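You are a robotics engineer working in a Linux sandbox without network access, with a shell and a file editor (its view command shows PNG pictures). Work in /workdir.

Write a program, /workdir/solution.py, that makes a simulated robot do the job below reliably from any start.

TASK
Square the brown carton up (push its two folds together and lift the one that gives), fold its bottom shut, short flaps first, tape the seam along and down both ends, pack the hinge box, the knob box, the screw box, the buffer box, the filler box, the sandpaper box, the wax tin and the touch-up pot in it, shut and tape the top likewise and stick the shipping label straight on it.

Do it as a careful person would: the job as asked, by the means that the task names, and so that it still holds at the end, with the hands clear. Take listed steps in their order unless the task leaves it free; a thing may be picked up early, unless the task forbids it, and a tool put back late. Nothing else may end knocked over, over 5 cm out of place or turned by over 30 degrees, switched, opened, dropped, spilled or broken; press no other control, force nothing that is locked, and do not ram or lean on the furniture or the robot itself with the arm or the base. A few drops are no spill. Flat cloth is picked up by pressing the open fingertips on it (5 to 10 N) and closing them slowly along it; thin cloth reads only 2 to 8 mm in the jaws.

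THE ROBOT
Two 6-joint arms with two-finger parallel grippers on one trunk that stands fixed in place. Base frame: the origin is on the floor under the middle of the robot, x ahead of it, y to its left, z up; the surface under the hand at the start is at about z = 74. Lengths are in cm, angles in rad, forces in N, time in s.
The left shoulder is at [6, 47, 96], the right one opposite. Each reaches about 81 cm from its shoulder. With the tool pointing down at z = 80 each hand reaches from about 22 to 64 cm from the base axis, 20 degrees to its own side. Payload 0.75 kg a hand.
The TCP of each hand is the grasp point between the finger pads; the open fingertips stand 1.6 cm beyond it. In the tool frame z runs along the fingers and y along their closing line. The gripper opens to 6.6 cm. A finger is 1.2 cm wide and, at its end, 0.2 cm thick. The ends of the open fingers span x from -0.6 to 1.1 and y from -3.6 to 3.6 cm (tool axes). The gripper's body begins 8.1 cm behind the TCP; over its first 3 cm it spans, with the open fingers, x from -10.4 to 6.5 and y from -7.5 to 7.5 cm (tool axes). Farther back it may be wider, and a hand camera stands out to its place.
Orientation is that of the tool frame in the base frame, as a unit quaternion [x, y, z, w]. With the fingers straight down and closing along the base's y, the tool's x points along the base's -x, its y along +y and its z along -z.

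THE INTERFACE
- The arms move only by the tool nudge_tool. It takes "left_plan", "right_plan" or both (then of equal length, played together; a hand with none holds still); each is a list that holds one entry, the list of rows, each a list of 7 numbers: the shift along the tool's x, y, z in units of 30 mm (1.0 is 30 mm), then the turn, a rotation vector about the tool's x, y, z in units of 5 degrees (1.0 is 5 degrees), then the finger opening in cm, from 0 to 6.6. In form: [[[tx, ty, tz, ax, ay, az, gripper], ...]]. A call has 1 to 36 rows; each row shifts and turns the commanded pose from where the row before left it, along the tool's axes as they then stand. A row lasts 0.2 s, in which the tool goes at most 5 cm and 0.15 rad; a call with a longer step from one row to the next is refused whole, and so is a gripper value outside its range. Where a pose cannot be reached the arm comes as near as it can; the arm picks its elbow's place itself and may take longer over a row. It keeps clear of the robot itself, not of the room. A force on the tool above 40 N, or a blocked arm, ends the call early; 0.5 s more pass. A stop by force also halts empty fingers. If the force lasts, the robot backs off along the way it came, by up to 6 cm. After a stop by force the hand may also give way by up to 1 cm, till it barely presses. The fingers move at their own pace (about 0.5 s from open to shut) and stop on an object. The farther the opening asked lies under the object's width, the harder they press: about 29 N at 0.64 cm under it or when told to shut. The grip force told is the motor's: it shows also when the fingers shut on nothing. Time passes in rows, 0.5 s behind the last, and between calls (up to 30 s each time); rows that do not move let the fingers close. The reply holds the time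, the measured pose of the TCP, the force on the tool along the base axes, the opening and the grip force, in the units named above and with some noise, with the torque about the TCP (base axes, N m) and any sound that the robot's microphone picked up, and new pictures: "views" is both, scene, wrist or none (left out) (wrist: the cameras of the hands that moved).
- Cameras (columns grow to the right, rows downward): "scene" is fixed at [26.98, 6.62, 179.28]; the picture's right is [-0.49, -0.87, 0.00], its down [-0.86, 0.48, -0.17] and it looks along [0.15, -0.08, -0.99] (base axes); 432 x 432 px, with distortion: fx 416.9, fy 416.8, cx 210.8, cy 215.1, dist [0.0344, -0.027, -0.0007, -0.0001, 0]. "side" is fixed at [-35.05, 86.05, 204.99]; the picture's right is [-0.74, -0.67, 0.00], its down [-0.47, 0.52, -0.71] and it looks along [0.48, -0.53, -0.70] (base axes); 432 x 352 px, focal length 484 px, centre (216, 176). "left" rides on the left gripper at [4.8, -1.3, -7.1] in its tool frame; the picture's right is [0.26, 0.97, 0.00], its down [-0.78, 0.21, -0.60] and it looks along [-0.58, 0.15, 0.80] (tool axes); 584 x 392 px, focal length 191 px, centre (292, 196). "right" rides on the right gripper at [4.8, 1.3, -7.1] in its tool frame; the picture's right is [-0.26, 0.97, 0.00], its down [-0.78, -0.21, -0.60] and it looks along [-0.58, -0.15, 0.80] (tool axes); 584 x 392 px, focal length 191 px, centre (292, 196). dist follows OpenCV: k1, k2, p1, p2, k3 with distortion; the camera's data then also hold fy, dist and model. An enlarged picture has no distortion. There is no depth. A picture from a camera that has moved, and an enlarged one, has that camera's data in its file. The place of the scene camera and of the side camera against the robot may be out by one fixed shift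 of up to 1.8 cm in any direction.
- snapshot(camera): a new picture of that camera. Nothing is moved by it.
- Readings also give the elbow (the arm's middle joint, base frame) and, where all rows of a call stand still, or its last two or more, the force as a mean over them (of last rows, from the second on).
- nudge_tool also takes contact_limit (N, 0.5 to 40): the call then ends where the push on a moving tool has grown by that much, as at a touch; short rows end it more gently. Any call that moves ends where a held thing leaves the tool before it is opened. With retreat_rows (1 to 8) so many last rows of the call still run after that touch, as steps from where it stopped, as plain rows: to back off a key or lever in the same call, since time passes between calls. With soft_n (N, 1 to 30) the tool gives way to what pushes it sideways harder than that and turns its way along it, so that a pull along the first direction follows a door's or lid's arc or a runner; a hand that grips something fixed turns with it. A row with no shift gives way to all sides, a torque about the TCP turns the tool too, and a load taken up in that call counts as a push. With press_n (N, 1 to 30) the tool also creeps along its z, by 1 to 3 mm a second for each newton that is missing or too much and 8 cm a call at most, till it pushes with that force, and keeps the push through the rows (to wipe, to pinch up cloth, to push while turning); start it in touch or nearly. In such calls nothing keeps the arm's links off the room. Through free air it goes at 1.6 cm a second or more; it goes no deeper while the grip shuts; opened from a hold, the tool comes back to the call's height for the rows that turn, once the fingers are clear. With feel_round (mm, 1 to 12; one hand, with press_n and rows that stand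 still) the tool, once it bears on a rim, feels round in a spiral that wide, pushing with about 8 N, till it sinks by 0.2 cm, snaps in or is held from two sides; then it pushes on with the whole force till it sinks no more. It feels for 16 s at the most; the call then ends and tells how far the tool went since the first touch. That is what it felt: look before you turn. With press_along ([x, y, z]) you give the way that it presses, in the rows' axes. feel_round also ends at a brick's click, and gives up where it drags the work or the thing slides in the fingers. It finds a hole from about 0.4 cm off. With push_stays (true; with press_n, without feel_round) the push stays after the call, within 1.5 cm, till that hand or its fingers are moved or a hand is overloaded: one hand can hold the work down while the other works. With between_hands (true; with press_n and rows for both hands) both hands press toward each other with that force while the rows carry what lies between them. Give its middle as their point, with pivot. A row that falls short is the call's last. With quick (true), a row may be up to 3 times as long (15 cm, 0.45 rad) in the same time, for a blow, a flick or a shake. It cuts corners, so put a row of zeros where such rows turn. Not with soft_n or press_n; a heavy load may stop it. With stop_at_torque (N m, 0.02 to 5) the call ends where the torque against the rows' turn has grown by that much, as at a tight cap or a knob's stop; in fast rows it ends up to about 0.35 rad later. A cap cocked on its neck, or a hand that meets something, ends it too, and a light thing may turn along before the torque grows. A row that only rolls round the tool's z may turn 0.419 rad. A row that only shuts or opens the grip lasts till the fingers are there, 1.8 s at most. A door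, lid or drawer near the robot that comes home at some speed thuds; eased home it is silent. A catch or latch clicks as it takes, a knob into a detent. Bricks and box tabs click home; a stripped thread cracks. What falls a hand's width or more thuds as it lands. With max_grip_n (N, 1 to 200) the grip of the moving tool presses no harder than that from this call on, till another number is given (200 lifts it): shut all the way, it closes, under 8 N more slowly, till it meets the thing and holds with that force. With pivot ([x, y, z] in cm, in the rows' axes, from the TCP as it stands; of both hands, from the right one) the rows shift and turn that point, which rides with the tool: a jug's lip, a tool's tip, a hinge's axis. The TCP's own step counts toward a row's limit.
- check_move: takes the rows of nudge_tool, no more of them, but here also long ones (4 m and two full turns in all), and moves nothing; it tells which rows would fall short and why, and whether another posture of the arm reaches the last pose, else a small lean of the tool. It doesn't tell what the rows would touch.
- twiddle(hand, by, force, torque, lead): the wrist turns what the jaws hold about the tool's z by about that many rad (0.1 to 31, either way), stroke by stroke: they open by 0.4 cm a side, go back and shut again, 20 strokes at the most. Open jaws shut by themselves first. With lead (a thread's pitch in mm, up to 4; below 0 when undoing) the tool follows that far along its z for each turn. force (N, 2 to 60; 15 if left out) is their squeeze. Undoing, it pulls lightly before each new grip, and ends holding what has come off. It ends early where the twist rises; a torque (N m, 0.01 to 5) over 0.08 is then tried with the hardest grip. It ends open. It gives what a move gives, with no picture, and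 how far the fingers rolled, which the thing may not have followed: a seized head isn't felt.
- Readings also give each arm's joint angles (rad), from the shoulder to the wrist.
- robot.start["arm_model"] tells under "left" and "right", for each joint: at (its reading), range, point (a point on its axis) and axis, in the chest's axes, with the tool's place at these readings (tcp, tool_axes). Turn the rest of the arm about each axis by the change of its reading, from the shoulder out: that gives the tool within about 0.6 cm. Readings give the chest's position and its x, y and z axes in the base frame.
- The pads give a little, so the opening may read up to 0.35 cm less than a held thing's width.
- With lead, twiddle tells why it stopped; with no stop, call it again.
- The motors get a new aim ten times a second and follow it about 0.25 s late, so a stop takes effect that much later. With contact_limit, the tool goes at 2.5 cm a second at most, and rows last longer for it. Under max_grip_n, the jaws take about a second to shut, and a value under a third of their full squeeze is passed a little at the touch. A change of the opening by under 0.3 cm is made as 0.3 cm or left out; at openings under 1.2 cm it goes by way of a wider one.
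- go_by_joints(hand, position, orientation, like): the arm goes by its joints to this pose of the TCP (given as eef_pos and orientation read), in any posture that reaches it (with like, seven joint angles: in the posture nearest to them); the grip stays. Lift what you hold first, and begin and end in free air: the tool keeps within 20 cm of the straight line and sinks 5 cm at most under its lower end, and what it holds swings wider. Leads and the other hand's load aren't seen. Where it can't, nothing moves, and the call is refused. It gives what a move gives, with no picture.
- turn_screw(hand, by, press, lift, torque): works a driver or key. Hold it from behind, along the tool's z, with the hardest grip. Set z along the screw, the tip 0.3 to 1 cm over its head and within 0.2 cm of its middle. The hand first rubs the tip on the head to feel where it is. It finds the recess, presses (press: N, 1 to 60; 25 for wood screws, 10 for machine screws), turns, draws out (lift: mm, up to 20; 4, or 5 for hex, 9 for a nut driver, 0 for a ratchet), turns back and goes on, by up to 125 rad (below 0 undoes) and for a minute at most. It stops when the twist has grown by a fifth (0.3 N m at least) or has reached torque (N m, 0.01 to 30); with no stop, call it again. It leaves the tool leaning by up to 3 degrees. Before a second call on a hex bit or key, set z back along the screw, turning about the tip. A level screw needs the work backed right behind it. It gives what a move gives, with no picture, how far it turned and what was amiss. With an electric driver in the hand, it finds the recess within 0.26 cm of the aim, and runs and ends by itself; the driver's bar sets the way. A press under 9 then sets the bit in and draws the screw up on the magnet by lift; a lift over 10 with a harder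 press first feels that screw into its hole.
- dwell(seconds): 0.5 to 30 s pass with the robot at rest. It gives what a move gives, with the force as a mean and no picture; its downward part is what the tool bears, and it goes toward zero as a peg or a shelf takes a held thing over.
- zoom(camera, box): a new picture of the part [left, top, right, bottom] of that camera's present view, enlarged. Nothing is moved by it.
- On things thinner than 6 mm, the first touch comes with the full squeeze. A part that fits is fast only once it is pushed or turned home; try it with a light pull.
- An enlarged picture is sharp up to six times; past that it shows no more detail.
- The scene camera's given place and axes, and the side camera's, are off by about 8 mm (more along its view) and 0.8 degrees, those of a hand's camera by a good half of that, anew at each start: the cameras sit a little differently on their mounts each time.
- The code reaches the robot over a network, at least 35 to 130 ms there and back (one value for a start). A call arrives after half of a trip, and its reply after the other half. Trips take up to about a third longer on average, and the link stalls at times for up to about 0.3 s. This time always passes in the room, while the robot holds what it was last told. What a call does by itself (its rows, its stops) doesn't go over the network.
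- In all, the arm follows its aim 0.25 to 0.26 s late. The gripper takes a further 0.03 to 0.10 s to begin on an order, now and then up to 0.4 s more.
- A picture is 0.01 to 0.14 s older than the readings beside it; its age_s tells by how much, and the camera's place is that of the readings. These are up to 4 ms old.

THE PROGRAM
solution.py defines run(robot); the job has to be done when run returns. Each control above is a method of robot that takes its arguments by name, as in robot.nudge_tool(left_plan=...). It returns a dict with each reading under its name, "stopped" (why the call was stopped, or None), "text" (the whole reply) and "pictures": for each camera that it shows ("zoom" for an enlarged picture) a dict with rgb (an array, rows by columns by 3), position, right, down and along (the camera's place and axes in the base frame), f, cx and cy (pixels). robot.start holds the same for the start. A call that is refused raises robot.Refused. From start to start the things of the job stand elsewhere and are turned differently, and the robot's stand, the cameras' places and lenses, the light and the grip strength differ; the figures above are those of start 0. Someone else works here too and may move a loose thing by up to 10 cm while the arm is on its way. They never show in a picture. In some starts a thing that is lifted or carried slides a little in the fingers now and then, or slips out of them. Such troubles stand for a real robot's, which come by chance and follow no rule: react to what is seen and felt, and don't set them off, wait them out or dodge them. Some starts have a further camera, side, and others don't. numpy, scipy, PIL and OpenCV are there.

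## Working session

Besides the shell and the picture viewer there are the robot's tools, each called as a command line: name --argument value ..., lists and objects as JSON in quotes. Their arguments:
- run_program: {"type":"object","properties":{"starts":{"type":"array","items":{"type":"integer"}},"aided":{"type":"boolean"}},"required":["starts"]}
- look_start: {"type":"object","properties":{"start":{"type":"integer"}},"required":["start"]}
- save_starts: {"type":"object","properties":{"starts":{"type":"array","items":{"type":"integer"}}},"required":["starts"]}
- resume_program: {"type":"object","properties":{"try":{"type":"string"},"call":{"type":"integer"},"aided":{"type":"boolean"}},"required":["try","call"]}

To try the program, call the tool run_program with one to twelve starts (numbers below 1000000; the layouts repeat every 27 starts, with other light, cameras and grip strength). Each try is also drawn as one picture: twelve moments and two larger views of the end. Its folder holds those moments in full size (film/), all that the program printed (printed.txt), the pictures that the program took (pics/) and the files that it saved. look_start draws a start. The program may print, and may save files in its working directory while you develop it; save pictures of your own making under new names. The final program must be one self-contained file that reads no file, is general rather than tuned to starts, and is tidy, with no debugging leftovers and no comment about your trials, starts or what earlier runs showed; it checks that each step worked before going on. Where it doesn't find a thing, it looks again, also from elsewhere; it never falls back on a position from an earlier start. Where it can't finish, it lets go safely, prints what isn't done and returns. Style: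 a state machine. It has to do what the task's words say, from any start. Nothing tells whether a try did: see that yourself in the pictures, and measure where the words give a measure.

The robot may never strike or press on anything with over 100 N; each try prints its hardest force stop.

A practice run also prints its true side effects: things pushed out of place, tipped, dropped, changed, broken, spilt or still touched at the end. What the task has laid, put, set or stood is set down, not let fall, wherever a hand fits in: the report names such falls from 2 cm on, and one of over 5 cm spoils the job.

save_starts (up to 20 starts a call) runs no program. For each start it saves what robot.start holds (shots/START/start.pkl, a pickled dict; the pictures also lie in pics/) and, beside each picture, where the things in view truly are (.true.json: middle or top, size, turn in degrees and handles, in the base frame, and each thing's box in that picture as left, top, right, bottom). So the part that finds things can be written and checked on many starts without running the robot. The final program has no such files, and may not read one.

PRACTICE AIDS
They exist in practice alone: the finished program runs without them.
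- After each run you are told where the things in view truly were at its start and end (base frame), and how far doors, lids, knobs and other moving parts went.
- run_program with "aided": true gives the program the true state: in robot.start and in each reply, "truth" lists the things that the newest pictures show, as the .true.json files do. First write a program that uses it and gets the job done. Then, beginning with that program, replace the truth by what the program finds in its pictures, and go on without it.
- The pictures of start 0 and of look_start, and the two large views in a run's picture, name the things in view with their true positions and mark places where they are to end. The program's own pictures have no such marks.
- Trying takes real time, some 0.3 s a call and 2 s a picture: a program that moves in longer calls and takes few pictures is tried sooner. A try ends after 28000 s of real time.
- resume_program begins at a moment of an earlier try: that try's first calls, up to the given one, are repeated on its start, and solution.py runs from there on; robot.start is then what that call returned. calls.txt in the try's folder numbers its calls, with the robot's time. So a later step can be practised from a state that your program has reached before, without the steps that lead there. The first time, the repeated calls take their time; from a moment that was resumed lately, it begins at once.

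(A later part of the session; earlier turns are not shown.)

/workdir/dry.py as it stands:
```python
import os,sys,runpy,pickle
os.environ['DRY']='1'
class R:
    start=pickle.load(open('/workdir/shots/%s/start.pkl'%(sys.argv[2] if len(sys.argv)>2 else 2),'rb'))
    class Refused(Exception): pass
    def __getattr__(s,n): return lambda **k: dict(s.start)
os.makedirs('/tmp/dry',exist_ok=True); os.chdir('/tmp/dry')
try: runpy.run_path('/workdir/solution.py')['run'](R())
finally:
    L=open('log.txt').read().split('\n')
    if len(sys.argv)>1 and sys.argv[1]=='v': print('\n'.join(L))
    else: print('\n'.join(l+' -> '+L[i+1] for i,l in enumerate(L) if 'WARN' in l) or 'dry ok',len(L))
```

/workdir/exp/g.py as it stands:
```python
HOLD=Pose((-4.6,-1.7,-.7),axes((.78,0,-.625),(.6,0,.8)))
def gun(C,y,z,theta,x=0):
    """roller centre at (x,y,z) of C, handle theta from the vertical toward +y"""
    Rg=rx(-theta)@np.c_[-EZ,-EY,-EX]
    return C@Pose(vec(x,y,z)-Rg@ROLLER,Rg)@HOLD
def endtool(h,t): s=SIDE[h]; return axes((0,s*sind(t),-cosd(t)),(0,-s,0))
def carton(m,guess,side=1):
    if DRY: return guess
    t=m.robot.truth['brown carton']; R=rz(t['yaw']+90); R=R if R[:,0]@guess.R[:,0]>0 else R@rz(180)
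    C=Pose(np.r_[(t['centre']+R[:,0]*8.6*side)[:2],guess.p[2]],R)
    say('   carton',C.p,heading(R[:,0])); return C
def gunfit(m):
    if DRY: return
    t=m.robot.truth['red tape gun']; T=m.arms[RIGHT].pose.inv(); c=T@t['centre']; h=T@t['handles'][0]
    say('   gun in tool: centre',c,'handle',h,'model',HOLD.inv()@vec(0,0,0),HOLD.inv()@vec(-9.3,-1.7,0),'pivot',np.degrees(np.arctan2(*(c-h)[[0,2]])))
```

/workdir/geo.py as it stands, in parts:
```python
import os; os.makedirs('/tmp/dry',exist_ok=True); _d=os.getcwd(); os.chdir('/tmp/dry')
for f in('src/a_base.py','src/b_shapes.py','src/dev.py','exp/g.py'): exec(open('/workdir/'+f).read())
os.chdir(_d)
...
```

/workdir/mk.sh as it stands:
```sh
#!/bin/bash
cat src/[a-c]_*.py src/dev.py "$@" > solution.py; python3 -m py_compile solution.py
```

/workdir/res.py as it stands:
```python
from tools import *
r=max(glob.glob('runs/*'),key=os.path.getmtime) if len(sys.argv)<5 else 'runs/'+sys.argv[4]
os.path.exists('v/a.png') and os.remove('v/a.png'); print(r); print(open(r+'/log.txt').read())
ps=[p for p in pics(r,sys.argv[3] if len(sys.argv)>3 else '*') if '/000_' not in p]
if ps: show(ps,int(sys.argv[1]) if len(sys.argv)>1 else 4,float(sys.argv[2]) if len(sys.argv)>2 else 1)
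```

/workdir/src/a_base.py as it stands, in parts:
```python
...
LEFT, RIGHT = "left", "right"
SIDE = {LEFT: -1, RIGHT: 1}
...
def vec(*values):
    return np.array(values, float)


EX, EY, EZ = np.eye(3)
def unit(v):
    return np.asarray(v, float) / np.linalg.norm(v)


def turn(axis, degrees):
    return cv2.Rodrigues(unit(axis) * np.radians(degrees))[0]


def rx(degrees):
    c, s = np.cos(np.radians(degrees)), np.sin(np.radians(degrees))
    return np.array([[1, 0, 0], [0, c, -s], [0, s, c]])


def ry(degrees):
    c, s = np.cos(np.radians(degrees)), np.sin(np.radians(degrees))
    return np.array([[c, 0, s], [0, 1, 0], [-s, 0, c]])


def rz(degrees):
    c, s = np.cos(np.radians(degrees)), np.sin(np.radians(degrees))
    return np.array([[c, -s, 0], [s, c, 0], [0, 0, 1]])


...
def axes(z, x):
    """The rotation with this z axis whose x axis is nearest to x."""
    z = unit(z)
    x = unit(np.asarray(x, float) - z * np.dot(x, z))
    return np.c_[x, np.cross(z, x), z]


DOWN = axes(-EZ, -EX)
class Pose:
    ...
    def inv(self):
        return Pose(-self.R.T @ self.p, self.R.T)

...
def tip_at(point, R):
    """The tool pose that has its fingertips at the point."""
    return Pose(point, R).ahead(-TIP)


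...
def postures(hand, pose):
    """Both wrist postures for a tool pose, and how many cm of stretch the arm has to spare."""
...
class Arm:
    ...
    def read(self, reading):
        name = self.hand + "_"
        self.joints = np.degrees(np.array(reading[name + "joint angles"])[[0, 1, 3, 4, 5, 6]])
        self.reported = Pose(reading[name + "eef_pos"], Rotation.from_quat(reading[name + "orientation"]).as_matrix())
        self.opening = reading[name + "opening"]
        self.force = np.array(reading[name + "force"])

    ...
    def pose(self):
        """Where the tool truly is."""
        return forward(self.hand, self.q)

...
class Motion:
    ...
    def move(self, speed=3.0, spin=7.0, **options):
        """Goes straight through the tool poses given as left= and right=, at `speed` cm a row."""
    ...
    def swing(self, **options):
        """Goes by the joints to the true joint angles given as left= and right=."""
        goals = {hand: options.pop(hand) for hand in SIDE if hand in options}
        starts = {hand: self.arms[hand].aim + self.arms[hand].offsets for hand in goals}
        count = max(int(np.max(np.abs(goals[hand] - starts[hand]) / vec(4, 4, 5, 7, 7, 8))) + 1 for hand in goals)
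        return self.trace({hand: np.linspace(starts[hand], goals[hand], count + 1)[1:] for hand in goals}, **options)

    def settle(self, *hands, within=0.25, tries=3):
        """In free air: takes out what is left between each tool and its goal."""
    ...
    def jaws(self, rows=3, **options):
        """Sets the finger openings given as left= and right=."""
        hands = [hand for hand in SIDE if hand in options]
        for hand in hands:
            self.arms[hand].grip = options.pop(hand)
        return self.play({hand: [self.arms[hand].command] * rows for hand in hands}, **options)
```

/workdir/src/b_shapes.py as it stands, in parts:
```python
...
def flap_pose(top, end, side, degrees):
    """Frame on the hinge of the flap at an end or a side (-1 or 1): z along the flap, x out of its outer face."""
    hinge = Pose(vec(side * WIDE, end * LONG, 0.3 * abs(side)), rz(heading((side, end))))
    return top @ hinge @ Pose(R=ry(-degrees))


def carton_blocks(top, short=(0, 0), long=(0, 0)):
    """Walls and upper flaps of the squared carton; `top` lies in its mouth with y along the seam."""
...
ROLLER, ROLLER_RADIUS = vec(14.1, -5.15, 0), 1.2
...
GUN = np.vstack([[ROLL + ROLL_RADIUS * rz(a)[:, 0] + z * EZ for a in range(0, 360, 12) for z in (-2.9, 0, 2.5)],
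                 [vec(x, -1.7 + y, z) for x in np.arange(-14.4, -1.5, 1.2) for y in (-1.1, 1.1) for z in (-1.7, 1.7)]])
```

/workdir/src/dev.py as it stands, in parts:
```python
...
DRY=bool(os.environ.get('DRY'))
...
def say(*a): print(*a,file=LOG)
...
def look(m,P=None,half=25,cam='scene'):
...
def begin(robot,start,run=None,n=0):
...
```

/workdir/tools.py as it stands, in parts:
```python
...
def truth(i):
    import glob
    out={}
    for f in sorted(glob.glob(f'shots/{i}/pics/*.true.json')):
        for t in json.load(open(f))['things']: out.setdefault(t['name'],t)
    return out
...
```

resume_program --try "025_start2" --call 56 --aided true

```text
start 2: the program ran to its end; ended at 155 s after 16 calls; force stops 0; side effects: none; picture: runs/044_start2/film.png
truly, at the start (base frame, cm): brown carton middle [41.0, -3.5, 74.2], turned -90.0 degrees; hinge box middle [37.1, 13.9, 75.8], turned -92.0 degrees; brown carton inside top [36.5, -3.5, 82.8], turned -90.0 degrees; knob box middle [27.5, 25.7, 76.0], turned 158.0 degrees; screw box middle [65.2, 21.4, 75.4], turned -83.0 degrees; buffer box middle [35.7, 29.5, 75.1], turned -169.0 degrees; filler box middle [52.3, 16.1, 75.1], turned -78.0 degrees; sandpaper box middle [47.8, 30.5, 75.2], turned -45.0 degrees; wax tin middle [61.5, -5.5, 75.3], turned -15.0 degrees; touch-up pot middle [36.5, 22.1, 76.0], turned -11.0 degrees; shipping label middle [65.5, -28.0, 81.5], turned -90.0 degrees; brown carton back bottom flap middle [31.6, -20.5, 75.2], turned to 0.0 degrees (shut 90.0, open 0.0); brown carton front bottom flap middle [31.6, -3.5, 74.2], turned to 0.0 degrees (shut 90.0, open 0.0); end rail middle [39.0, 42.5, 84.3], turned -90.0 degrees; brown carton left bottom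 flap middle [32.0, 0.0, 74.9], turned to 0.0 degrees (shut 90.0, open 0.0); brown carton back wall middle [41.0, -20.5, 75.2], turned to 178.0 degrees (shut 90.0, open 0.0)
truly, at the end (base frame, cm): brown carton middle [26.1, -13.5, 87.6], turned -46.0 degrees; hinge box middle [37.1, 13.9, 75.8], turned -92.0 degrees; brown carton inside top [32.3, -7.4, 92.1], turned -46.0 degrees; knob box middle [27.5, 25.7, 76.0], turned 158.0 degrees; screw box middle [65.2, 21.4, 75.4], turned -83.0 degrees; buffer box middle [35.7, 29.5, 75.1], turned -169.0 degrees; filler box middle [52.3, 16.1, 75.1], turned -78.0 degrees; sandpaper box middle [47.8, 30.5, 75.2], turned -45.0 degrees; wax tin middle [61.5, -5.5, 75.3], turned -15.0 degrees; touch-up pot middle [36.5, 22.1, 76.0], turned -11.0 degrees; shipping label middle [65.5, -28.0, 81.5], turned -90.0 degrees; brown carton back bottom flap middle [40.2, -3.2, 97.0], turned to -1.0 degrees (shut 90.0, open 0.0); brown carton left bottom flap middle [24.6, 0.4, 96.6], turned to -0.0 degrees (shut 90.0, open 0.0); brown carton back wall middle [40.1, -3.2, 87.6], turned to 98.5 degrees (shut 90.0, open 0.0); brown carton right bottom flap middle [41.6, -17.1, 96.6], turned to -0.0 degrees (shut 90.0, open 0.0); brown carton front bottom flap middle [26.1, -13.4, 97.0], turned to 0.8 degrees (shut 90.0, open 0.0)
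truly, parts that move: brown carton back bottom flap turns from 90 (shut) to 0 (open) degrees: 0 at the start, -6.7 to 0.6 on the way, -1 at the end; brown carton front bottom flap turns from 90 (shut) to 0 (open) degrees: 0 at the start, 0 to 0.8 on the way, 0.8 at the end; brown carton left bottom flap turns from 90 (shut) to 0 (open) degrees: 0 at the start, 0 to 0 on the way, -0 at the end; brown carton back wall turns from 90 (shut) to 0 (open) degrees: 178 at the start, 45 to 178 on the way, 98.5 at the end; brown carton right wall turns from 90 (shut) to 0 (open) degrees: 2 at the start, 2 to 135.1 on the way, 82.1 at the end; brown carton left wall turns from 90 (shut) to 0 (open) degrees: 2 at the start, 2 to 105.8 on the way, 91.2 at the end; brown carton left top flap turns from 90 (shut) to 0 (open) degrees: 0 at the start, 0 to 0 on the way, -0 at the end; brown carton right top flap turns from 90 (shut) to 0 (open) degrees: -0 at the start, -0 to -0 on the way, -0 at the end
```

```bash
cd /workdir && sed -i "s/print(open(r+'\/log.txt').read())/print(open(r+'\/log.txt').read().replace(' bottom flap',' b').replace(' top flap',' t').replace('brown carton','C').replace('red tape ',''))/" res.py && python3 res.py 5 .7 '*zoom'
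```

```text
runs/044_start2
57 131.9  r tip [34.9 -42. 98.2] err [-0.1 -0.1 -0.2] F [6 0 0] g 3.01
58 137.0  l tip [23.4 -10.8 97.9] err [-0.1 -0.1 0.1] F [0 8 1] g 4.00
59 138.2  l tip [25.9 -13.4 90.8] err [0.1 0. 0.1] F [0 8 3] g 4.00
60 139.6  l tip [29.9 -15.4 90.4] err [0.1 0. -0. ] F [-2 8 2] g 4.00
61 141.2  l tip [30. -15.7 90.8] err [0.1 -0.3 0.3] F [0 0 4] g 0.38 left_mean force: [-0.51, 3.74, 3.69] right_mean force: [3.79, 0.01, -0.62]
    back b -4 | back wall 103 | left b -0 | right b -0 | right wall 77 C [41.0, -10.0, 74.2] yaw -91.0 tilt 0
63 143.6  l tip [30.1 -15.4 101.2] err [0.1 0. -0.7] F [0 0 -6] g 0.27
    back b 1 | back wall 103 | left b -0 | right b -0 | right wall 77 C [36.7, -9.7, 82.7] yaw -91.0 tilt 14
65 148.4  l tip [43. -2.8 103.2] err [0.1 0.2 -0.4] F [8 -10 2] g 0.29
    back b -7 | back wall 102 | left b -0 | right b -0 | right wall 78 C [26.1, -11.6, 93.4] yaw -45.0 tilt 92
67 150.2  l tip [43. -2.8 98.7] err [0.1 0.1 0.1] F [1 -1 2] g 0.29
    back b -6 | back wall 100 | left b -0 | right b -0 | right wall 80 C [26.4, -12.5, 89.4] yaw -44.0 tilt 95
69 151.4  l tip [42.1 -3.7 98.7] err [0.2 0.3 -0. ] F [-5 8 -2] g 0.29
70 153.7  l tip [42.1 -3.6 98.7] err [0.3 0.4 0. ] F [-2 2 -1] g 2.99 left_mean force: [-1.86, 2.8, -1.61] right_mean force: [2.29, -0.14, -0.62]
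71 154.7  l tip [40.2 -0.8 103.6] err [0. -0. 0.1] F [6 -8 1] g 2.99
    back b -1 | back wall 98 | front b 1 | left b -0 | right b -0 C [26.1, -13.5, 87.6] yaw -46.0 tilt 90
   carton [32.29 -7.53 92.6 ] 44.0
```

View /workdir/v/a.png

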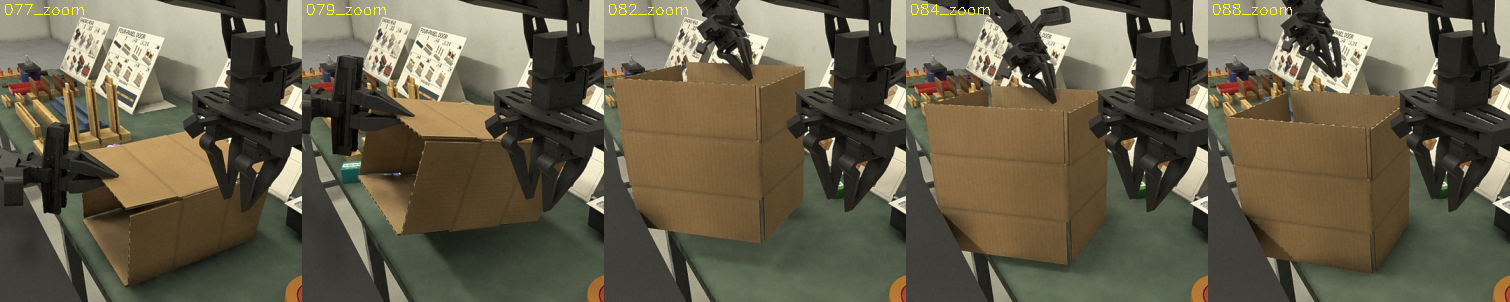

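```bash
cd /workdir && grep -H series runs/0[1-3]*_start2/log.txt | cut -c6-220; tail -12 runs/025_start2/solution.py; cat runs/025_start2/log.txt | cut -c1-170
```

```text
016_start2/log.txt:series ['left wall'] 20.9:106 31.6:105 52.4:105
016_start2/log.txt:series ['left wall'] 53.8:45 54.0:45 54.1:45 55.4:45 56.6:45 58.4:45 60.2:45 63.0:45 67.8:45 76.6:45 97.4:45
022_start2/log.txt:series ['left wall'] 113.1:45
022_start2/log.txt:series ['left wall'] 125.6:45
022_start2/log.txt:series ['left wall'] 140.5:26
023_start2/log.txt:series ['left wall'] 113.9:
023_start2/log.txt:series ['left wall'] 126.3:
023_start2/log.txt:series ['left wall'] 141.2:
025_start2/log.txt:series ['left wall'] 118.6: 129.4:
027_start2/log.txt:series ['right bottom flap', 'left bottom flap'] 177.7:56/38 198.4:56/38
033_start2/log.txt:series ['left bottom flap', 'right bottom flap'] 406.4:72/73 417.2:72/73 438.0:72/73
034_start2/log.txt:series ['left bottom flap', 'right bottom flap'] 175.5:70/71
035_start2/log.txt:series ['left bottom flap', 'right bottom flap'] 163.8:147/146 174.5:147/147 185.4:148/147
035_start2/log.txt:series ['left bottom flap', 'right bottom flap'] 194.4:90/90
036_start2/log.txt:series ['front bottom flap', 'back bottom flap'] 214.8:3/49
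037_start2/log.txt:series ['front bottom flap', 'back bottom flap'] 215.7:82/83 226.5:84/84
    m.move(left=[tip_at(P+vec(0,3,3),RL),tip_at(P+vec(0,1,2),RL),tip_at(P+vec(0,1,-.3),RL)],right=[R.goal+vec(0,-12,0),fork(45,back=8),fork(45,back=3)])
    m.move(left=tip_at(P+vec(0,0,-.3),RL),right=fork(45),speed=1)
    look(m,c,32)
    m.move(right=[fork(a) for a in np.arange(45,91,5)],speed=1.5)
    look(m,c,32)
    m.move(left=[L.goal+vec(0,4,6),L.goal+vec(-5,20,20)])
    look(m,c,32)
    m.move(right=[fork(a) for a in np.arange(90,151,5)],speed=1.5)
    look(m,c,32)
    m.move(right=[fork(a) for a in np.arange(150,89,-5)]+[fork(90,back=4)],speed=1.5)
    look(m,c,32)
    series(m,['left wall'],[2,10])
42 101.3  l tip [43.4 3. 74.2] err [0.3 -0.1 0.5] F [-5 5 4] g 0.00 r tip [40.5 -35.1 87.3] err [0. 0. 0.4] F [1 -1 2] g 3.01
43 102.5  l tip [44.1 2.8 74.2] err [1. 0.8 0.5] F [-10 20 11] g 0.00 r tip [41.2 -33.8 86.2] err [0.6 -1.1 1. ] F [-4 -20 20] g 2.92
    back wall 137 | left top flap -0 | left wall 43 | right bottom flap -0 | right wall 43 brown carton [41.5, -9.3, 74.2] yaw -91.0 tilt 0
45 105.3  r tip [41.7 -20.8 91.7] err [0.9 0.3 2.2] F [-2 -3 15] g 2.83
    back wall 89 | left bottom flap -0 | left top flap -0 | left wall 91 | right wall 91 brown carton [41.5, -9.6, 74.2] yaw -92.0 tilt 0
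47 108.4  l tip [38.2 21.9 93.9] err [0.1 -0.1 0.2] F [6 -3 -1] g 0.00
    back bottom flap 0 | back wall 88 | right bottom flap -0 | right top flap -0 | right wall 92 brown carton [41.5, -9.6, 74.2] yaw -92.0 tilt 0
49 111.8  r tip [42.1 -6.7 85.7] err [1.1 0.5 4.1] F [-10 -15 25] g 2.92
    back bottom flap 0 | back wall 45 | right bottom flap -0 | right top flap -0 | right wall 135 brown carton [42.3, -7.0, 74.2] yaw -92.0 tilt 0
51 115.8  r tip [40.6 -22.8 92.9] err [-0.1 0.2 0. ] F [0 1 -4] g 3.01
    back bottom flap 0 | back top flap 0 | back wall 100 | right bottom flap -0 | right wall 80 brown carton [41.0, -10.0, 74.2] yaw -91.0 tilt 0
series ['left wall'] 118.6: 129.4:
```

```bash
cd /workdir && python3 - <<'E'
s=open('exp/g.py').read()
i=s.index('def gunfit')
s=s[:i]+'''def truegun(m):
    G=m.arms[RIGHT].pose@HOLD.inv()
    if DRY: return G
    t=m.robot.truth['red tape gun']; d=unit(np.array(t['centre'])-t['handles'][0])
    z=unit(G.R[:,2]-d*(d@G.R[:,2])); return Pose(t['centre'],axes(z,turn(z,-10.36)@d))
def through(*ws): return {h:[w[h] for w in ws] for h in SIDE}
def shortflaps(m,C,hold=27):
    def short(h,a,off=0,r=4.5):
        s=SIDE[h]; return tip_at(flap_pose(C,-s,0,a)@vec(.2+off,0,r)+C.R[:,0],C.R@ry(-8)@rx(s*np.interp(a,[0,90,150,170],[50,35,10,6]))@DOWN)
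    def both(angs,**k): return {h:[short(h,a,**k) for a in angs] for h in SIDE}
    for a in m.arms.values(): a.grip=0
    m.world=carton_blocks(C)
    m.swing(**{h:postures(h,short(h,0,off=3)+vec(0,0,7))[0][0] for h in SIDE})
    m.move(**both([0],off=3)); m.world=carton_blocks(C,(180,180))[4:]
    m.move(**both(range(0,161,10)),speed=1.5,free=False)
    look(m,C.p,22)
    if not DRY: m.robot.dwell(seconds=hold)
    m.move(**both(range(160,79,-10)),speed=1.5)
    m.move(**{h:a.goal+C.R@vec(0,-3*SIDE[h],9) for h,a in m.arms.items()})
def longflaps(m,C,hold=15):
    E={LEFT:1,RIGHT:-1}
    def long(h,b,off=0,r=6.8,y=0,up=0):
        s=SIDE[h]; e=E[h]; lean=np.interp(b,[0,60],[20,0])
        return tip_at(flap_pose(C,0,e,b)@vec(.8+off,0,r)+C.R@vec(0,-s*y,up),C.R@ry(e*lean)@endtool(h,42+b*.1))
    def both(*ks): return {h:[long(h,**k) for k in ks] for h in SIDE}
    m.world=carton_blocks(C,(90,90))
    m.move(**both(dict(b=0,off=2,up=7,y=6),dict(b=0,off=2)))
    m.world=lambda t:carton_blocks(C,(90,90),(90*t,90*t))
    m.move(**both(*[dict(b=b) for b in range(0,91,10)]),speed=1.2,free=False)
    look(m,C.p,22)
    if not DRY: m.robot.dwell(seconds=hold)
    m.world=lambda t:carton_blocks(C,(90,90),(min(90,120-60*t),)*2)
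    m.move(**both(*[dict(b=b) for b in range(90,39,-10)]+[dict(b=40,up=5,y=6)]),speed=2)
'''
open('exp/g.py','w').write(s)
E
cat > exp/e18.py <<'E'
def run(robot):
    m,L,R=begin(robot,2,'044_start2',72)
    C=Pose((33.15,-8.3,92.6),rz(40)); c=C.p
    shortflaps(m,C)
    look(m,c,25); C=carton(m,C)
    longflaps(m,C)
    look(m,c,25); C=carton(m,C)
    G=Pose((44.9,-46.1,76.9),rz(10)); R.grip=5; L.grip=6.6
    m.world=carton_blocks(C,(90,90),(49,49))
    g=G@Pose((-4.1,-1.7,-.55),DOWN@rz(180))
    def hold(z,y=8): return C@tip_at((0,y,z),endtool(LEFT,35))
    m.move(left=hold(9))
    m.swing(right=postures(RIGHT,g+vec(0,0,16))[0][0])
    m.move(right=g+vec(0,0,5))
    m.world=carton_blocks(C,(90,90),(90,90))
    m.move(right=g,left=hold(-1.2),speed=1,free=False)
    m.jaws(right=0,rows=5)
    m.move(right=[g+vec(-4,-1,12),g+vec(-4,-1,24)],speed=1.2,free=False); R.held=HOLD.inv()@GUN
    m.swing(right=postures(RIGHT,gun(C,-18,-3,-25))[0][0],free=False); m.settle(RIGHT)
    look(m,c+C.R@vec(0,-12,3),22); C=carton(m,C); say(C.inv()@truegun(m)@ROLLER)
E
./mk.sh exp/g.py exp/e18.py && python3 dry.py v
```

```text
73 l tip [ 24.    4.1 104.1] q [ 79  -5 112 -46  39 144] r tip [ 43.8 -19.4 104.1] q [ 16  27  67  49 100 -25]
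74 l tip [24.   4.1 97.1] q [ 79   0 120 -63  31 163] r tip [ 43.8 -19.4  97.1] q [ 16  30  76  48  92 -34]
  WARN left housing/flap long +1 0.2 at 16/18; right housing/flap long +1 0.2 at 16/18
75 l tip [27.2  0.3 88.4] q [ 70  31  76 -11  68 113] r tip [ 40.6 -15.6  88.4] q [38 21 93 10 58 -7]
  WARN left housing/flap long +1 0.2 at 1/9; right housing/flap long +1 0.2 at 1/9
76 l tip [28.9 -1.7 93.6] q [ 72  18  96 -32  38 130] r tip [ 38.9 -13.6  93.6] q [ 29  23  88  39  74 -26]
77 l tip [ 27.    0.6 102.6] q [ 74   8  92 -26  51 123] r tip [ 40.8 -15.9 102.6] q [ 25  20  75  37  89 -19]
78 l tip [41.9 -0.9 99.7] q [ 47  21  83  29  37 -12] r tip [ 24.4 -15.7  99.7] q [  36   -9  122   51   63 -125]
  WARN left finger/flap long +1 0.4 at 1/20; right finger/flap long -1 0.4 at 1/20
79 l tip [34.6 -7.1 93.7] q [ 67  25  92 -44  19  53] r tip [31.7 -9.5 93.7] q [  34   23   94   52   77 -115]
80 l tip [ 33.   -0.6 103.6] q [62  7 95 -8 32 20] r tip [ 33.3 -16.  103.6] q [  27    9   92   46   87 -113]
81 l tip [ 28.   -2.2 101.6] q [ 71  13  86 -15  49  27]
82 r tip [ 41.2 -48.5  90.8] q [ -2   4 112   0  64 168]
83 r tip [ 41.2 -48.5  79.8] q [ -2  17 119   0  44 168]
  WARN left finger/flap short +1 0.1 at 10/11; left finger/flap long -1 -0.1 at 10/11; left finger/flap long +1 -0.1 at 10/11
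84 l tip [28.  -2.2 91.4] q [ 71  19  98 -22  32  36] r tip [ 41.2 -48.5  74.8] q [ -2  24 120   0  35 168]
85 r tip [ 41.2 -48.5  74.8] q [ -2  24 120   0  35 168]
86 r tip [ 37.2 -49.5  98.8] q [ -5  -8 110   0  78 165]
87 r tip [ 52.8 -29.  104. ] q [  5  11  89  44  64 -40]
[ -0. -18.  -3.]
```

resume_program --try "044_start2" --call 72 --aided true

```text
start 2: the program crashed; ended at 201 s after 9 calls; force stops 0; side effects: none; picture: runs/045_start2/film.png
truly, at the start (base frame, cm): brown carton middle [41.0, -3.5, 74.2], turned -90.0 degrees; hinge box middle [37.1, 13.9, 75.8], turned -92.0 degrees; brown carton inside top [36.5, -3.5, 82.8], turned -90.0 degrees; knob box middle [27.5, 25.7, 76.0], turned 158.0 degrees; screw box middle [65.2, 21.4, 75.4], turned -83.0 degrees; buffer box middle [35.7, 29.5, 75.1], turned -169.0 degrees; filler box middle [52.3, 16.1, 75.1], turned -78.0 degrees; sandpaper box middle [47.8, 30.5, 75.2], turned -45.0 degrees; wax tin middle [61.5, -5.5, 75.3], turned -15.0 degrees; touch-up pot middle [36.5, 22.1, 76.0], turned -11.0 degrees; shipping label middle [65.5, -28.0, 81.5], turned -90.0 degrees; brown carton back bottom flap middle [31.6, -20.5, 75.2], turned to 0.0 degrees (shut 90.0, open 0.0); brown carton front bottom flap middle [31.6, -3.5, 74.2], turned to 0.0 degrees (shut 90.0, open 0.0); end rail middle [39.0, 42.5, 84.3], turned -90.0 degrees; brown carton left bottom flap middle [32.0, 0.0, 74.9], turned to 0.0 degrees (shut 90.0, open 0.0); brown carton back wall middle [41.0, -20.5, 75.2], turned to 178.0 degrees (shut 90.0, open 0.0)
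truly, at the end (base frame, cm): brown carton middle [35.5, -13.1, 87.6], turned -6.0 degrees; hinge box middle [37.1, 13.9, 75.8], turned -92.0 degrees; brown carton inside top [36.4, -4.5, 92.1], turned -6.0 degrees; knob box middle [27.5, 25.7, 76.0], turned 158.0 degrees; screw box middle [65.2, 21.4, 75.4], turned -83.0 degrees; buffer box middle [35.7, 29.5, 75.1], turned -169.0 degrees; filler box middle [52.3, 16.1, 75.1], turned -78.0 degrees; sandpaper box middle [47.8, 30.5, 75.2], turned -45.0 degrees; wax tin middle [61.5, -5.5, 75.3], turned -15.0 degrees; touch-up pot middle [36.5, 22.1, 76.0], turned -11.0 degrees; shipping label middle [65.5, -28.0, 81.5], turned -90.0 degrees; brown carton front bottom flap middle [35.5, -13.1, 97.0], turned to -0.1 degrees (shut 90.0, open 0.0); brown carton left bottom flap middle [28.4, -4.7, 96.6], turned to 0.4 degrees (shut 90.0, open 0.0); brown carton right bottom flap middle [52.5, -7.4, 96.6], turned to 0.9 degrees (shut 90.0, open 0.0); brown carton back bottom flap middle [45.5, 1.1, 97.0], turned to -0.9 degrees (shut 90.0, open 0.0); brown carton left wall middle [28.4, -4.6, 87.6], turned to 60.3 degrees (shut 90.0, open 0.0)
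truly, parts that move: brown carton back bottom flap turns from 90 (shut) to 0 (open) degrees: 0 at the start, -6.7 to 0.6 on the way, -0.9 at the end; brown carton front bottom flap turns from 90 (shut) to 0 (open) degrees: 0 at the start, -0.2 to 0.8 on the way, -0.1 at the end; brown carton left bottom flap turns from 90 (shut) to 0 (open) degrees: 0 at the start, 0 to 2.8 on the way, 0.4 at the end; brown carton back wall turns from 90 (shut) to 0 (open) degrees: 178 at the start, 97.9 to 178 on the way, 98.5 at the end; brown carton right wall turns from 90 (shut) to 0 (open) degrees: 77.5 at the start, 76.7 to 82.1 on the way, 81.5 at the end; brown carton back top flap turns from 90 (shut) to 0 (open) degrees: 0 at the start, 0 to 0 on the way, 0 at the end; brown carton right bottom flap turns from 90 (shut) to 0 (open) degrees: -0 at the start, -0 to 1 on the way, 0.9 at the end; brown carton right top flap turns from 90 (shut) to 0 (open) degrees: -0 at the start, -0 to -0 on the way, -0 at the end
Traceback (most recent call last):
  File "solution.py", line 605, in run
    longflaps(m,C)
    ~~~~~~~~~^^^^^
  File "solution.py", line 593, in longflaps
    m.move(**both(dict(b=0,off=2,up=7,y=6),dict(b=0,off=2)))
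    ~~~~~~^^^^^^^^^^^^^^^^^^^^^^^^^^^^^^^^^^^^^^^^^^^^^^^^^^
  File "solution.py", line 341, in move
    return self.trace({hand: path[1:] for hand, path in paths.items()}, **options)
           ~~~~~~~~~~^^^^^^^^^^^^^^^^^^^^^^^^^^^^^^^^^^^^^^^^^^^^^^^^^^^^^^^^^^^^^
  File "solution.py", line 496, in trace
    return super().trace(paths,**o)
           ~~~~~~~~~~~~~^^^^^^^^^^^
  File "solution.py", line 320, in trace
    stopped = self.play({hand: self.arms[hand].commands(
  File "solution.py", line 510, in play
    if r and 'row\'s line' not in r and getattr(s,'strict',True): raise Trouble(r)
                                                                  ^^^^^^^^^^^^^^^^
devmod.Trouble: right hand out of reach, approached as far as the arm can: row 19 (row 19: joint 5 at its end (1 is at the shoulder); short by 0.3 cm and 0.07 rad)
```

```bash
cd /workdir && python3 res.py 5 .7 '*zoom'
```

```text
runs/045_start2
73 158.9  l tip [24. 4.1 104.1] err [-0. 0. 0.] F [2 -7 2] g 0.00 r tip [43.6 -19.4 104.5] err [-0.2 0. 0.4] F [-8 -3 -3] g 0.00
74 160.2  l tip [23.9 4. 97.2] err [-0.2 -0.1 0.1] F [0 -1 3] g 0.00 r tip [43.7 -19.4 97.2] err [-0.1 0. 0.1] F [2 1 3] g 0.00
75 164.4  l tip [27.6 -0.3 90.9] err [0.3 -0.5 2.5] F [-4 10 14] g 0.00 r tip [41.1 -15. 90.9] err [0.4 0.6 2.5] F [-1 -4 21] g 0.00
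    front b 1 | left b 2 | left t 0 | left wall 52 | right b 1 C [33.7, -11.6, 87.6] yaw -5.0 tilt 90
78 194.7  l tip [29. -1.8 93.5] err [0. -0.1 -0.1] F [2 -8 -1] g 0.00 r tip [38.7 -13.6 93.7] err [-0.2 0. 0.1] F [-7 -4 -1] g 0.00
79 196.1  l tip [26.8 0.6 102.4] err [-0.2 -0. -0.2] F [0 0 -4] g 0.00 r tip [40.9 -16. 102.6] err [0.1 -0.1 0. ] F [0 2 -4] g 0.00
    back b -1 | front b -0 | left b 0 | left wall 60 | right b 1 C [35.5, -13.1, 87.6] yaw -6.0 tilt 90
   carton [36.4  -4.55 92.6 ] 84.0
  WARN right slack -3 at 18/23 q=[  26.   46.   26.   47.  129. -132.]
81 200.7  l tip [31.5 7.4 106.8] err [0. 0. 0.] F [2 -8 2] g 0.00 r tip [40.9 -16.4 106.4] err [0. 0. 0.] F [-8 -4 -2] g 0.00 right hand out of reach, approached as far as the arm can: row 19 (row 19: joint 5 at its end (1 is at the shoulder); short by 0.3 cm and 0.07 rad)
```

View /workdir/v/a.png

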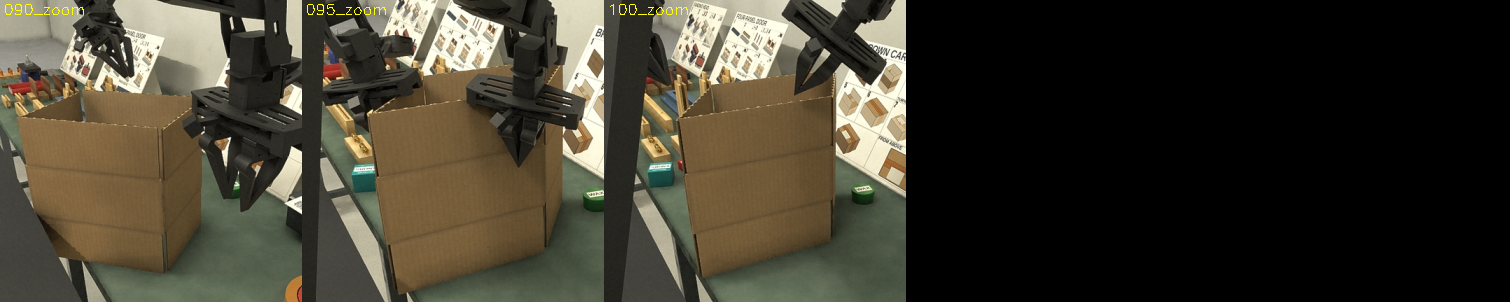

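```bash
cd /workdir && cat > exp/e19.py <<'E'
def run(robot):
    m,L,R=begin(robot,2)
    P=vec(40,-20,74.6); way=1
    m.move(left=L.goal+vec(0,15,5))
    for name,g,Rr,d in(('open vertical',6.4,DOWN,EY),('open tilt25 about y',6.4,endtool(RIGHT,25),EX),('open tilt55 about y',6.4,endtool(RIGHT,55),EX),
                     ('open tilt55 about y along',6.4,endtool(RIGHT,55),EY),('shut vertical',0,DOWN,EX),('shut tilt40 about x',0,rx(40)@DOWN,EX),('shut tilt20 about x',0,rx(20)@DOWN,EX)):
        R.grip=g; way=-way; say(name)
        m.move(right=tip_at(P+vec(0,0,4),Rr),speed=4)
        m.move(right=tip_at(P+vec(0,0,-.6),Rr),speed=1,free=False); look(m)
        m.move(right=tip_at(P+vec(0,0,-.6)+d*4*way,Rr),speed=.7,free=False); look(m)
        m.move(right=R.goal+vec(0,0,4))
E
./mk.sh exp/g.py exp/e19.py && python3 dry.py | cut -c1-150 | grep -v "finger/table"
```

```text
(no output)
```

run_program --starts '[2]' --aided true

```text
start 2: the program ran to its end; ended at 55 s after 43 calls; force stops 0; side effects: none; picture: runs/046_start2/film.png
truly, at the start (base frame, cm): brown carton middle [41.0, -3.5, 74.2], turned -90.0 degrees; hinge box middle [37.1, 13.9, 75.8], turned -92.0 degrees; brown carton inside top [36.5, -3.5, 82.8], turned -90.0 degrees; knob box middle [27.5, 25.7, 76.0], turned 158.0 degrees; screw box middle [65.2, 21.4, 75.4], turned -83.0 degrees; buffer box middle [35.7, 29.5, 75.1], turned -169.0 degrees; filler box middle [52.3, 16.1, 75.1], turned -78.0 degrees; sandpaper box middle [47.8, 30.5, 75.2], turned -45.0 degrees; wax tin middle [61.5, -5.5, 75.3], turned -15.0 degrees; touch-up pot middle [36.5, 22.1, 76.0], turned -11.0 degrees; shipping label middle [65.5, -28.0, 81.5], turned -90.0 degrees; brown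 carton back bottom flap middle [31.6, -20.5, 75.2], turned to 0.0 degrees (shut 90.0, open 0.0); brown carton front bottom flap middle [31.6, -3.5, 74.2], turned to 0.0 degrees (shut 90.0, open 0.0); end rail middle [39.0, 42.5, 84.3], turned -90.0 degrees; brown carton left bottom flap middle [32.0, 0.0, 74.9], turned to 0.0 degrees (shut 90.0, open 0.0); brown carton back wall middle [41.0, -20.5, 75.2], turned to 178.0 degrees (shut 90.0, open 0.0)
truly, at the end (base frame, cm): brown carton middle [46.2, -6.9, 74.2], turned -104.0 degrees; hinge box middle [37.1, 13.9, 75.8], turned -92.0 degrees; brown carton inside top [41.9, -5.8, 82.8], turned -104.0 degrees; knob box middle [27.5, 25.7, 76.0], turned 158.0 degrees; screw box middle [65.2, 21.4, 75.4], turned -83.0 degrees; buffer box middle [35.7, 29.5, 75.1], turned -169.0 degrees; filler box middle [52.3, 16.1, 75.1], turned -78.0 degrees; sandpaper box middle [47.8, 30.5, 75.2], turned -45.0 degrees; wax tin middle [63.2, -5.4, 75.3], turned -24.0 degrees; touch-up pot middle [36.5, 22.1, 76.0], turned -11.0 degrees; shipping label middle [65.5, -28.0, 81.5], turned -90.0 degrees; brown carton back bottom flap middle [32.9, -21.0, 75.1], turned to 0.4 degrees (shut 90.0, open 0.0); brown carton right bottom flap middle [32.4, -24.5, 74.5], turned to 0.0 degrees (shut 90.0, open 0.0); brown carton back wall middle [42.0, -23.4, 75.2], turned to 178.0 degrees (shut 90.0, open 0.0); brown carton right wall middle [41.1, -26.8, 74.5], turned to 2.0 degrees (shut 90.0, open 0.0); brown carton front bottom flap middle [37.1, -4.6, 74.2], turned to 0.1 degrees (shut 90.0, open 0.0)
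truly, parts that move: brown carton back bottom flap turns from 90 (shut) to 0 (open) degrees: 0 at the start, 0 to 0.4 on the way, 0.4 at the end; brown carton front bottom flap turns from 90 (shut) to 0 (open) degrees: 0 at the start, 0 to 0.1 on the way, 0.1 at the end; brown carton left bottom flap turns from 90 (shut) to 0 (open) degrees: 0 at the start, 0 to 0 on the way, 0 at the end; brown carton back wall turns from 90 (shut) to 0 (open) degrees: 178 at the start, 178 to 178 on the way, 178 at the end; brown carton right wall turns from 90 (shut) to 0 (open) degrees: 2 at the start, 2 to 2 on the way, 2 at the end; brown carton right bottom flap turns from 90 (shut) to 0 (open) degrees: -0 at the start, -0 to 0.1 on the way, 0 at the end; brown carton back top flap turns from 90 (shut) to 0 (open) degrees: 0 at the start, 0 to 0 on the way, 0 at the end
```

```bash
cd /workdir && python3 res.py 5 .7 '*zoom' | sed 's/^    .* C \[/   C [/' | awk '/ tip /{l=$0;next} /C \[/{print substr(l,1,75), $0;next} {print}'
```

```text
runs/046_start2
open vertical
3 5.6  r tip [40.1 -19.8 74.6] err [0.1 0.2 0.6] F [-4 -4 15] g 6.52    C [41.0, -3.5, 74.4] yaw -90.0 tilt 1
5 7.6  r tip [40.4 -23.6 74.6] err [0.4 0.4 0.6] F [6 5 -1] g 6.61    C [40.8, -6.1, 74.4] yaw -87.0 tilt 1
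open tilt25 about y
9 13.9  r tip [40.4 -19.7 74.9] err [0.4 0.3 0.9] F [-10 -8 19] g 6.61    C [41.1, -5.8, 74.6] yaw -88.0 tilt 2
11 15.9  r tip [43.9 -19.2 75. ] err [-0.1 0.8 1. ] F [-12 -2 14] g 6.61    C [44.2, -5.2, 74.6] yaw -87.0 tilt 2
open tilt55 about y
15 21.0  r tip [40.6 -19.5 75.1] err [0.6 0.5 1.1] F [-4 -2 17] g 6.61    C [44.2, -5.3, 74.6] yaw -87.0 tilt 2
17 23.0  r tip [36.7 -19.6 75.2] err [0.7 0.4 1.2] F [4 1 4] g 6.61    C [44.2, -5.3, 74.6] yaw -87.0 tilt 2
open tilt55 about y along
21 26.9  r tip [40.8 -19.7 75.2] err [0.8 0.3 1.1] F [-4 -1 15] g 6.61    C [44.2, -5.3, 74.6] yaw -87.0 tilt 2
23 28.9  r tip [40.6 -15.5 75.2] err [0.6 0.5 1.2] F [-3 -1 14] g 6.61    C [44.2, -5.3, 74.2] yaw -87.0 tilt 0
shut vertical
27 37.0  r tip [40.1 -20.1 74.6] err [0.1 -0.1 0.6] F [-2 -3 16] g 0.00    C [44.3, -5.3, 74.6] yaw -87.0 tilt 2
29 39.0  r tip [36.6 -19.8 74.7] err [0.6 0.2 0.7] F [7 3 0] g 0.00    C [44.9, -6.7, 74.6] yaw -101.0 tilt 2
shut tilt40 about x
33 44.8  r tip [40.2 -19.8 74.6] err [0.2 0.2 0.6] F [-8 -5 10] g 0.00    C [45.0, -6.6, 74.6] yaw -102.0 tilt 2
35 46.8  r tip [43.7 -19.6 74.6] err [-0.3 0.4 0.6] F [-8 -1 8] g 0.00    C [46.8, -5.8, 74.6] yaw -94.0 tilt 2
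shut tilt20 about x
39 51.3  r tip [40.1 -19.8 74.6] err [0.1 0.1 0.6] F [-5 -5 14] g 0.00    C [47.0, -5.7, 74.6] yaw -95.0 tilt 2
41 53.3  r tip [36.6 -19.7 74.7] err [0.6 0.3 0.7] F [6 3 0] g 0.00    C [46.3, -6.9, 74.6] yaw -104.0 tilt 2
```

```bash
cd /workdir && python3 - <<'E'
s=open('exp/g.py').read()
i=s.index('def shortflaps'); j=s.index('def longflaps')
s=s[:i]+'''def shortflaps(m,C,hold=27):
    def short(h,a,off=0,roll=0):
        s=SIDE[h]; t=np.interp(a,[0,70,90,150,170],[65,30,30,10,6])
        return tip_at(flap_pose(C,-s,0,a)@vec(.3+off,0,4.5)+C.R[:,0]*roll,C.R@ry(-8*roll)@endtool(h,t)@rz(s*90*roll))
    def both(angs,**k): return {h:[short(h,a,**k) for a in angs] for h in SIDE}
    for a in m.arms.values(): a.grip=6.4
    m.world=carton_blocks(C)
    m.swing(**{h:postures(h,short(h,0,off=3)+vec(0,0,7))[0][0] for h in SIDE})
    m.move(**both([0],off=3)); m.world=carton_blocks(C,(180,180))[4:]
    m.move(**both([0],off=-.5),speed=1,free=False)
    look(m,C.p,22)
    m.move(**both(range(20,81,10)),speed=1.2,free=False)
    look(m,C.p,22)
    for a in m.arms.values(): a.grip=0
    m.move(**through(*[{h:short(h,80,roll=r) for h in SIDE} for r in np.linspace(0,1,13)]),free=False)
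    m.move(**both(range(80,161,10),roll=1),speed=1.5,free=False)
    look(m,C.p,22)
    if not DRY: m.robot.dwell(seconds=hold)
    m.move(**both(range(160,79,-10),roll=1),speed=1.5)
    m.move(**{h:a.goal+C.R@vec(0,-3*SIDE[h],9) for h,a in m.arms.items()})
'''+s[j:]
open('exp/g.py','w').write(s)
E
sed -i 's/rz(40)); c=C.p/rz(44)); c=C.p/' exp/e18.py; ./mk.sh exp/g.py exp/e18.py && python3 dry.py v | head -16
```

```text
73 l tip [ 22.4   2.8 104.1] q [ 85  -5 121 -83  35 100] r tip [ 43.9 -19.4 104.1] q [  15   38   57   60  114 -108]
74 l tip [22.4  2.8 97.1] q [  85    3  128 -104   36  125] r tip [ 43.9 -19.4  97.1] q [  15   42   64   56  108 -118]
75 l tip [24.8  0.3 97.1] q [  81    7  122 -105   32  124] r tip [ 41.5 -16.9  97.1] q [  18   38   71   57  104 -119]
76 l tip [27.8 -2.7 93.7] q [ 71  20  89 -18  45  35] r tip [ 38.5 -13.9  93.7] q [  32   26   80   30   82 -108]
77 l tip [28.5 -2.  93.7] q [ 73  21  87 -26  50 128] r tip [ 39.3 -13.2  93.7] q [ 32  23  85  32  74 -24]
  WARN left housing/flap long +1 0.2 at 7/9; right housing/flap long +1 0.2 at 7/9
78 l tip [26.7 -0.2 88.5] q [ 71  32  74 -11  70 118] r tip [ 41.  -15.   88.5] q [ 38  23  91  10  60 -11]
  WARN left housing/flap long +1 0.2 at 1/9; right housing/flap long +1 0.2 at 1/9
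79 l tip [28.5 -2.  93.7] q [ 73  21  87 -26  50 128] r tip [ 39.3 -13.2  93.7] q [ 32  23  85  32  74 -24]
80 l tip [ 26.4   0.1 102.7] q [ 75  13  82 -23  63 123] r tip [ 41.4 -15.4 102.7] q [ 28  21  70  31  90 -18]
81 l tip [41.4 -0.3 99.7] q [49 19 86 24 33 -5] r tip [ 24.9 -16.3  99.7] q [  33   -7  120   50   67 -129]
  WARN left finger/flap long +1 0.4 at 1/20; right finger/flap long -1 0.4 at 1/20
82 l tip [34.5 -7.  93.7] q [ 68  25  91 -50  23  62] r tip [31.8 -9.6 93.7] q [  34   25   91   51   81 -116]
83 l tip [ 32.5  -0.6 103.6] q [ 64   7  95 -16  33  31] r tip [ 33.8 -16.  103.6] q [  26   12   88   45   91 -115]
84 l tip [ 27.6  -2.5 101.6] q [ 72  14  85 -19  51  34]
85 r tip [ 41.2 -48.5  90.8] q [ -2   4 112   0  64 168]
```

resume_program --try "044_start2" --call 72 --aided true

```text
start 2: the program crashed; ended at 172 s after 7 calls; force stops 0; side effects: kit carton front bottom is still touched; picture: runs/047_start2/film.png
truly, at the start (base frame, cm): brown carton middle [41.0, -3.5, 74.2], turned -90.0 degrees; hinge box middle [37.1, 13.9, 75.8], turned -92.0 degrees; brown carton inside top [36.5, -3.5, 82.8], turned -90.0 degrees; knob box middle [27.5, 25.7, 76.0], turned 158.0 degrees; screw box middle [65.2, 21.4, 75.4], turned -83.0 degrees; buffer box middle [35.7, 29.5, 75.1], turned -169.0 degrees; filler box middle [52.3, 16.1, 75.1], turned -78.0 degrees; sandpaper box middle [47.8, 30.5, 75.2], turned -45.0 degrees; wax tin middle [61.5, -5.5, 75.3], turned -15.0 degrees; touch-up pot middle [36.5, 22.1, 76.0], turned -11.0 degrees; shipping label middle [65.5, -28.0, 81.5], turned -90.0 degrees; brown carton back bottom flap middle [31.6, -20.5, 75.2], turned to 0.0 degrees (shut 90.0, open 0.0);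 brown carton front bottom flap middle [31.6, -3.5, 74.2], turned to 0.0 degrees (shut 90.0, open 0.0); end rail middle [39.0, 42.5, 84.3], turned -90.0 degrees; brown carton left bottom flap middle [32.0, 0.0, 74.9], turned to 0.0 degrees (shut 90.0, open 0.0); brown carton back wall middle [41.0, -20.5, 75.2], turned to 178.0 degrees (shut 90.0, open 0.0)
truly, at the end (base frame, cm): brown carton middle [34.7, -13.3, 88.2], turned 5.0 degrees; hinge box middle [37.1, 13.9, 75.8], turned -92.0 degrees; brown carton inside top [33.9, -4.5, 92.3], turned 5.0 degrees; knob box middle [27.5, 25.7, 76.0], turned 158.0 degrees; screw box middle [65.2, 21.4, 75.4], turned -83.0 degrees; buffer box middle [35.7, 29.5, 75.1], turned -169.0 degrees; filler box middle [52.3, 16.1, 75.1], turned -78.0 degrees; sandpaper box middle [47.8, 30.5, 75.2], turned -45.0 degrees; wax tin middle [61.5, -5.5, 75.3], turned -15.0 degrees; touch-up pot middle [36.5, 22.1, 76.0], turned -11.0 degrees; shipping label middle [65.5, -28.0, 81.5], turned -90.0 degrees; brown carton front bottom flap middle [34.7, -13.0, 97.6], turned to 0.1 degrees (shut 90.0, open 0.0); brown carton left bottom flap middle [27.0, -6.6, 96.9], turned to 1.4 degrees (shut 90.0, open 0.0); brown carton left wall middle [26.9, -6.9, 87.9], turned to 54.0 degrees (shut 90.0, open 0.0); brown carton right bottom flap middle [51.0, -4.4, 96.9], turned to 1.2 degrees (shut 90.0, open 0.0); brown carton back bottom flap middle [43.3, 2.1, 97.0], turned to -1.3 degrees (shut 90.0, open 0.0)
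truly, parts that move: brown carton back bottom flap turns from 90 (shut) to 0 (open) degrees: 0 at the start, -2.7 to 0 on the way, -1.3 at the end; brown carton front bottom flap turns from 90 (shut) to 0 (open) degrees: 0 at the start, -3.3 to 0.8 on the way, 0.1 at the end; brown carton left bottom flap turns from 90 (shut) to 0 (open) degrees: 0 at the start, 0 to 5.2 on the way, 1.4 at the end; brown carton back wall turns from 90 (shut) to 0 (open) degrees: 178 at the start, 98.5 to 178 on the way, 98.5 at the end; brown carton right bottom flap turns from 90 (shut) to 0 (open) degrees: -0 at the start, -0 to 5.3 on the way, 1.2 at the end; brown carton left wall turns from 90 (shut) to 0 (open) degrees: 81.5 at the start, 38.8 to 81.5 on the way, 54 at the end; brown carton right wall turns from 90 (shut) to 0 (open) degrees: 81.5 at the start, 38.8 to 81.5 on the way, 38.8 at the end
Traceback (most recent call last):
  File "solution.py", line 610, in run
    shortflaps(m,C)
    ~~~~~~~~~~^^^^^
  File "solution.py", line 587, in shortflaps
    m.move(**through(*[{h:short(h,80,roll=r) for h in SIDE} for r in np.linspace(0,1,13)]),free=False)
    ~~~~~~^^^^^^^^^^^^^^^^^^^^^^^^^^^^^^^^^^^^^^^^^^^^^^^^^^^^^^^^^^^^^^^^^^^^^^^^^^^^^^^^^^^^^^^^^^^^
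  File "solution.py", line 341, in move
    return self.trace({hand: path[1:] for hand, path in paths.items()}, **options)
           ~~~~~~~~~~^^^^^^^^^^^^^^^^^^^^^^^^^^^^^^^^^^^^^^^^^^^^^^^^^^^^^^^^^^^^^
  File "solution.py", line 496, in trace
    return super().trace(paths,**o)
           ~~~~~~~~~~~~~^^^^^^^^^^^
  File "solution.py", line 320, in trace
    stopped = self.play({hand: self.arms[hand].commands(
  File "solution.py", line 510, in play
    if r and 'row\'s line' not in r and getattr(s,'strict',True): raise Trouble(r)
                                                                  ^^^^^^^^^^^^^^^^
devmod.Trouble: stopped in row 14 (right hand): the held thing left the tool; the commanded pose is now the measured one
```

```bash
cd /workdir && python3 res.py 4 .7 '*zoom'
```

```text
runs/047_start2
73 161.5  l tip [22.2 2.7 103.9] err [-0.2 -0.1 -0.2] F [1 -7 0] g 6.39 r tip [43.7 -19.3 104.4] err [-0.2 0.2 0.3] F [-10 -3 -2] g 6.41
74 162.8  l tip [22.1 2.7 97. ] err [-0.3 -0.1 -0.1] F [0 -1 3] g 6.39 r tip [43.7 -19.2 97.2] err [-0.2 0.2 0.1] F [2 1 3] g 6.41
75 164.3  l tip [24.7 0.4 97. ] err [-0.2 0.1 -0.1] F [-4 8 1] g 6.39 r tip [41.6 -16.9 97.3] err [0.2 0. 0.2] F [9 1 -1] g 6.41
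    back b -1 | front b 1 | left b 5 | left wall 80 | right b 5 | right wall 80 C [27.3, -13.5, 87.6] yaw -36.0 tilt 90
77 167.8  l tip [27.6 -2.5 93.6] err [-0.2 0.2 -0.1] F [-4 8 0] g 6.37 r tip [39.4 -13.8 94.9] err [0.8 -0. 1.2] F [4 -3 13] g 6.44
    back b -3 | front b -3 | left b 3 | left wall 39 | right b 5 | right wall 39 C [29.5, -11.6, 87.6] yaw 1.0 tilt 90
79 172.2  l tip [28.4 -2.3 93.8] err [0. 0. 0.] F [-1 6 -1] g 0.00 r tip [39.1 -13.4 94.7] err [0. 0. 0.] F [3 3 1] g 0.00 stopped in row 14 (right hand): the held thing left the tool; the commanded pose is now the measured one
```

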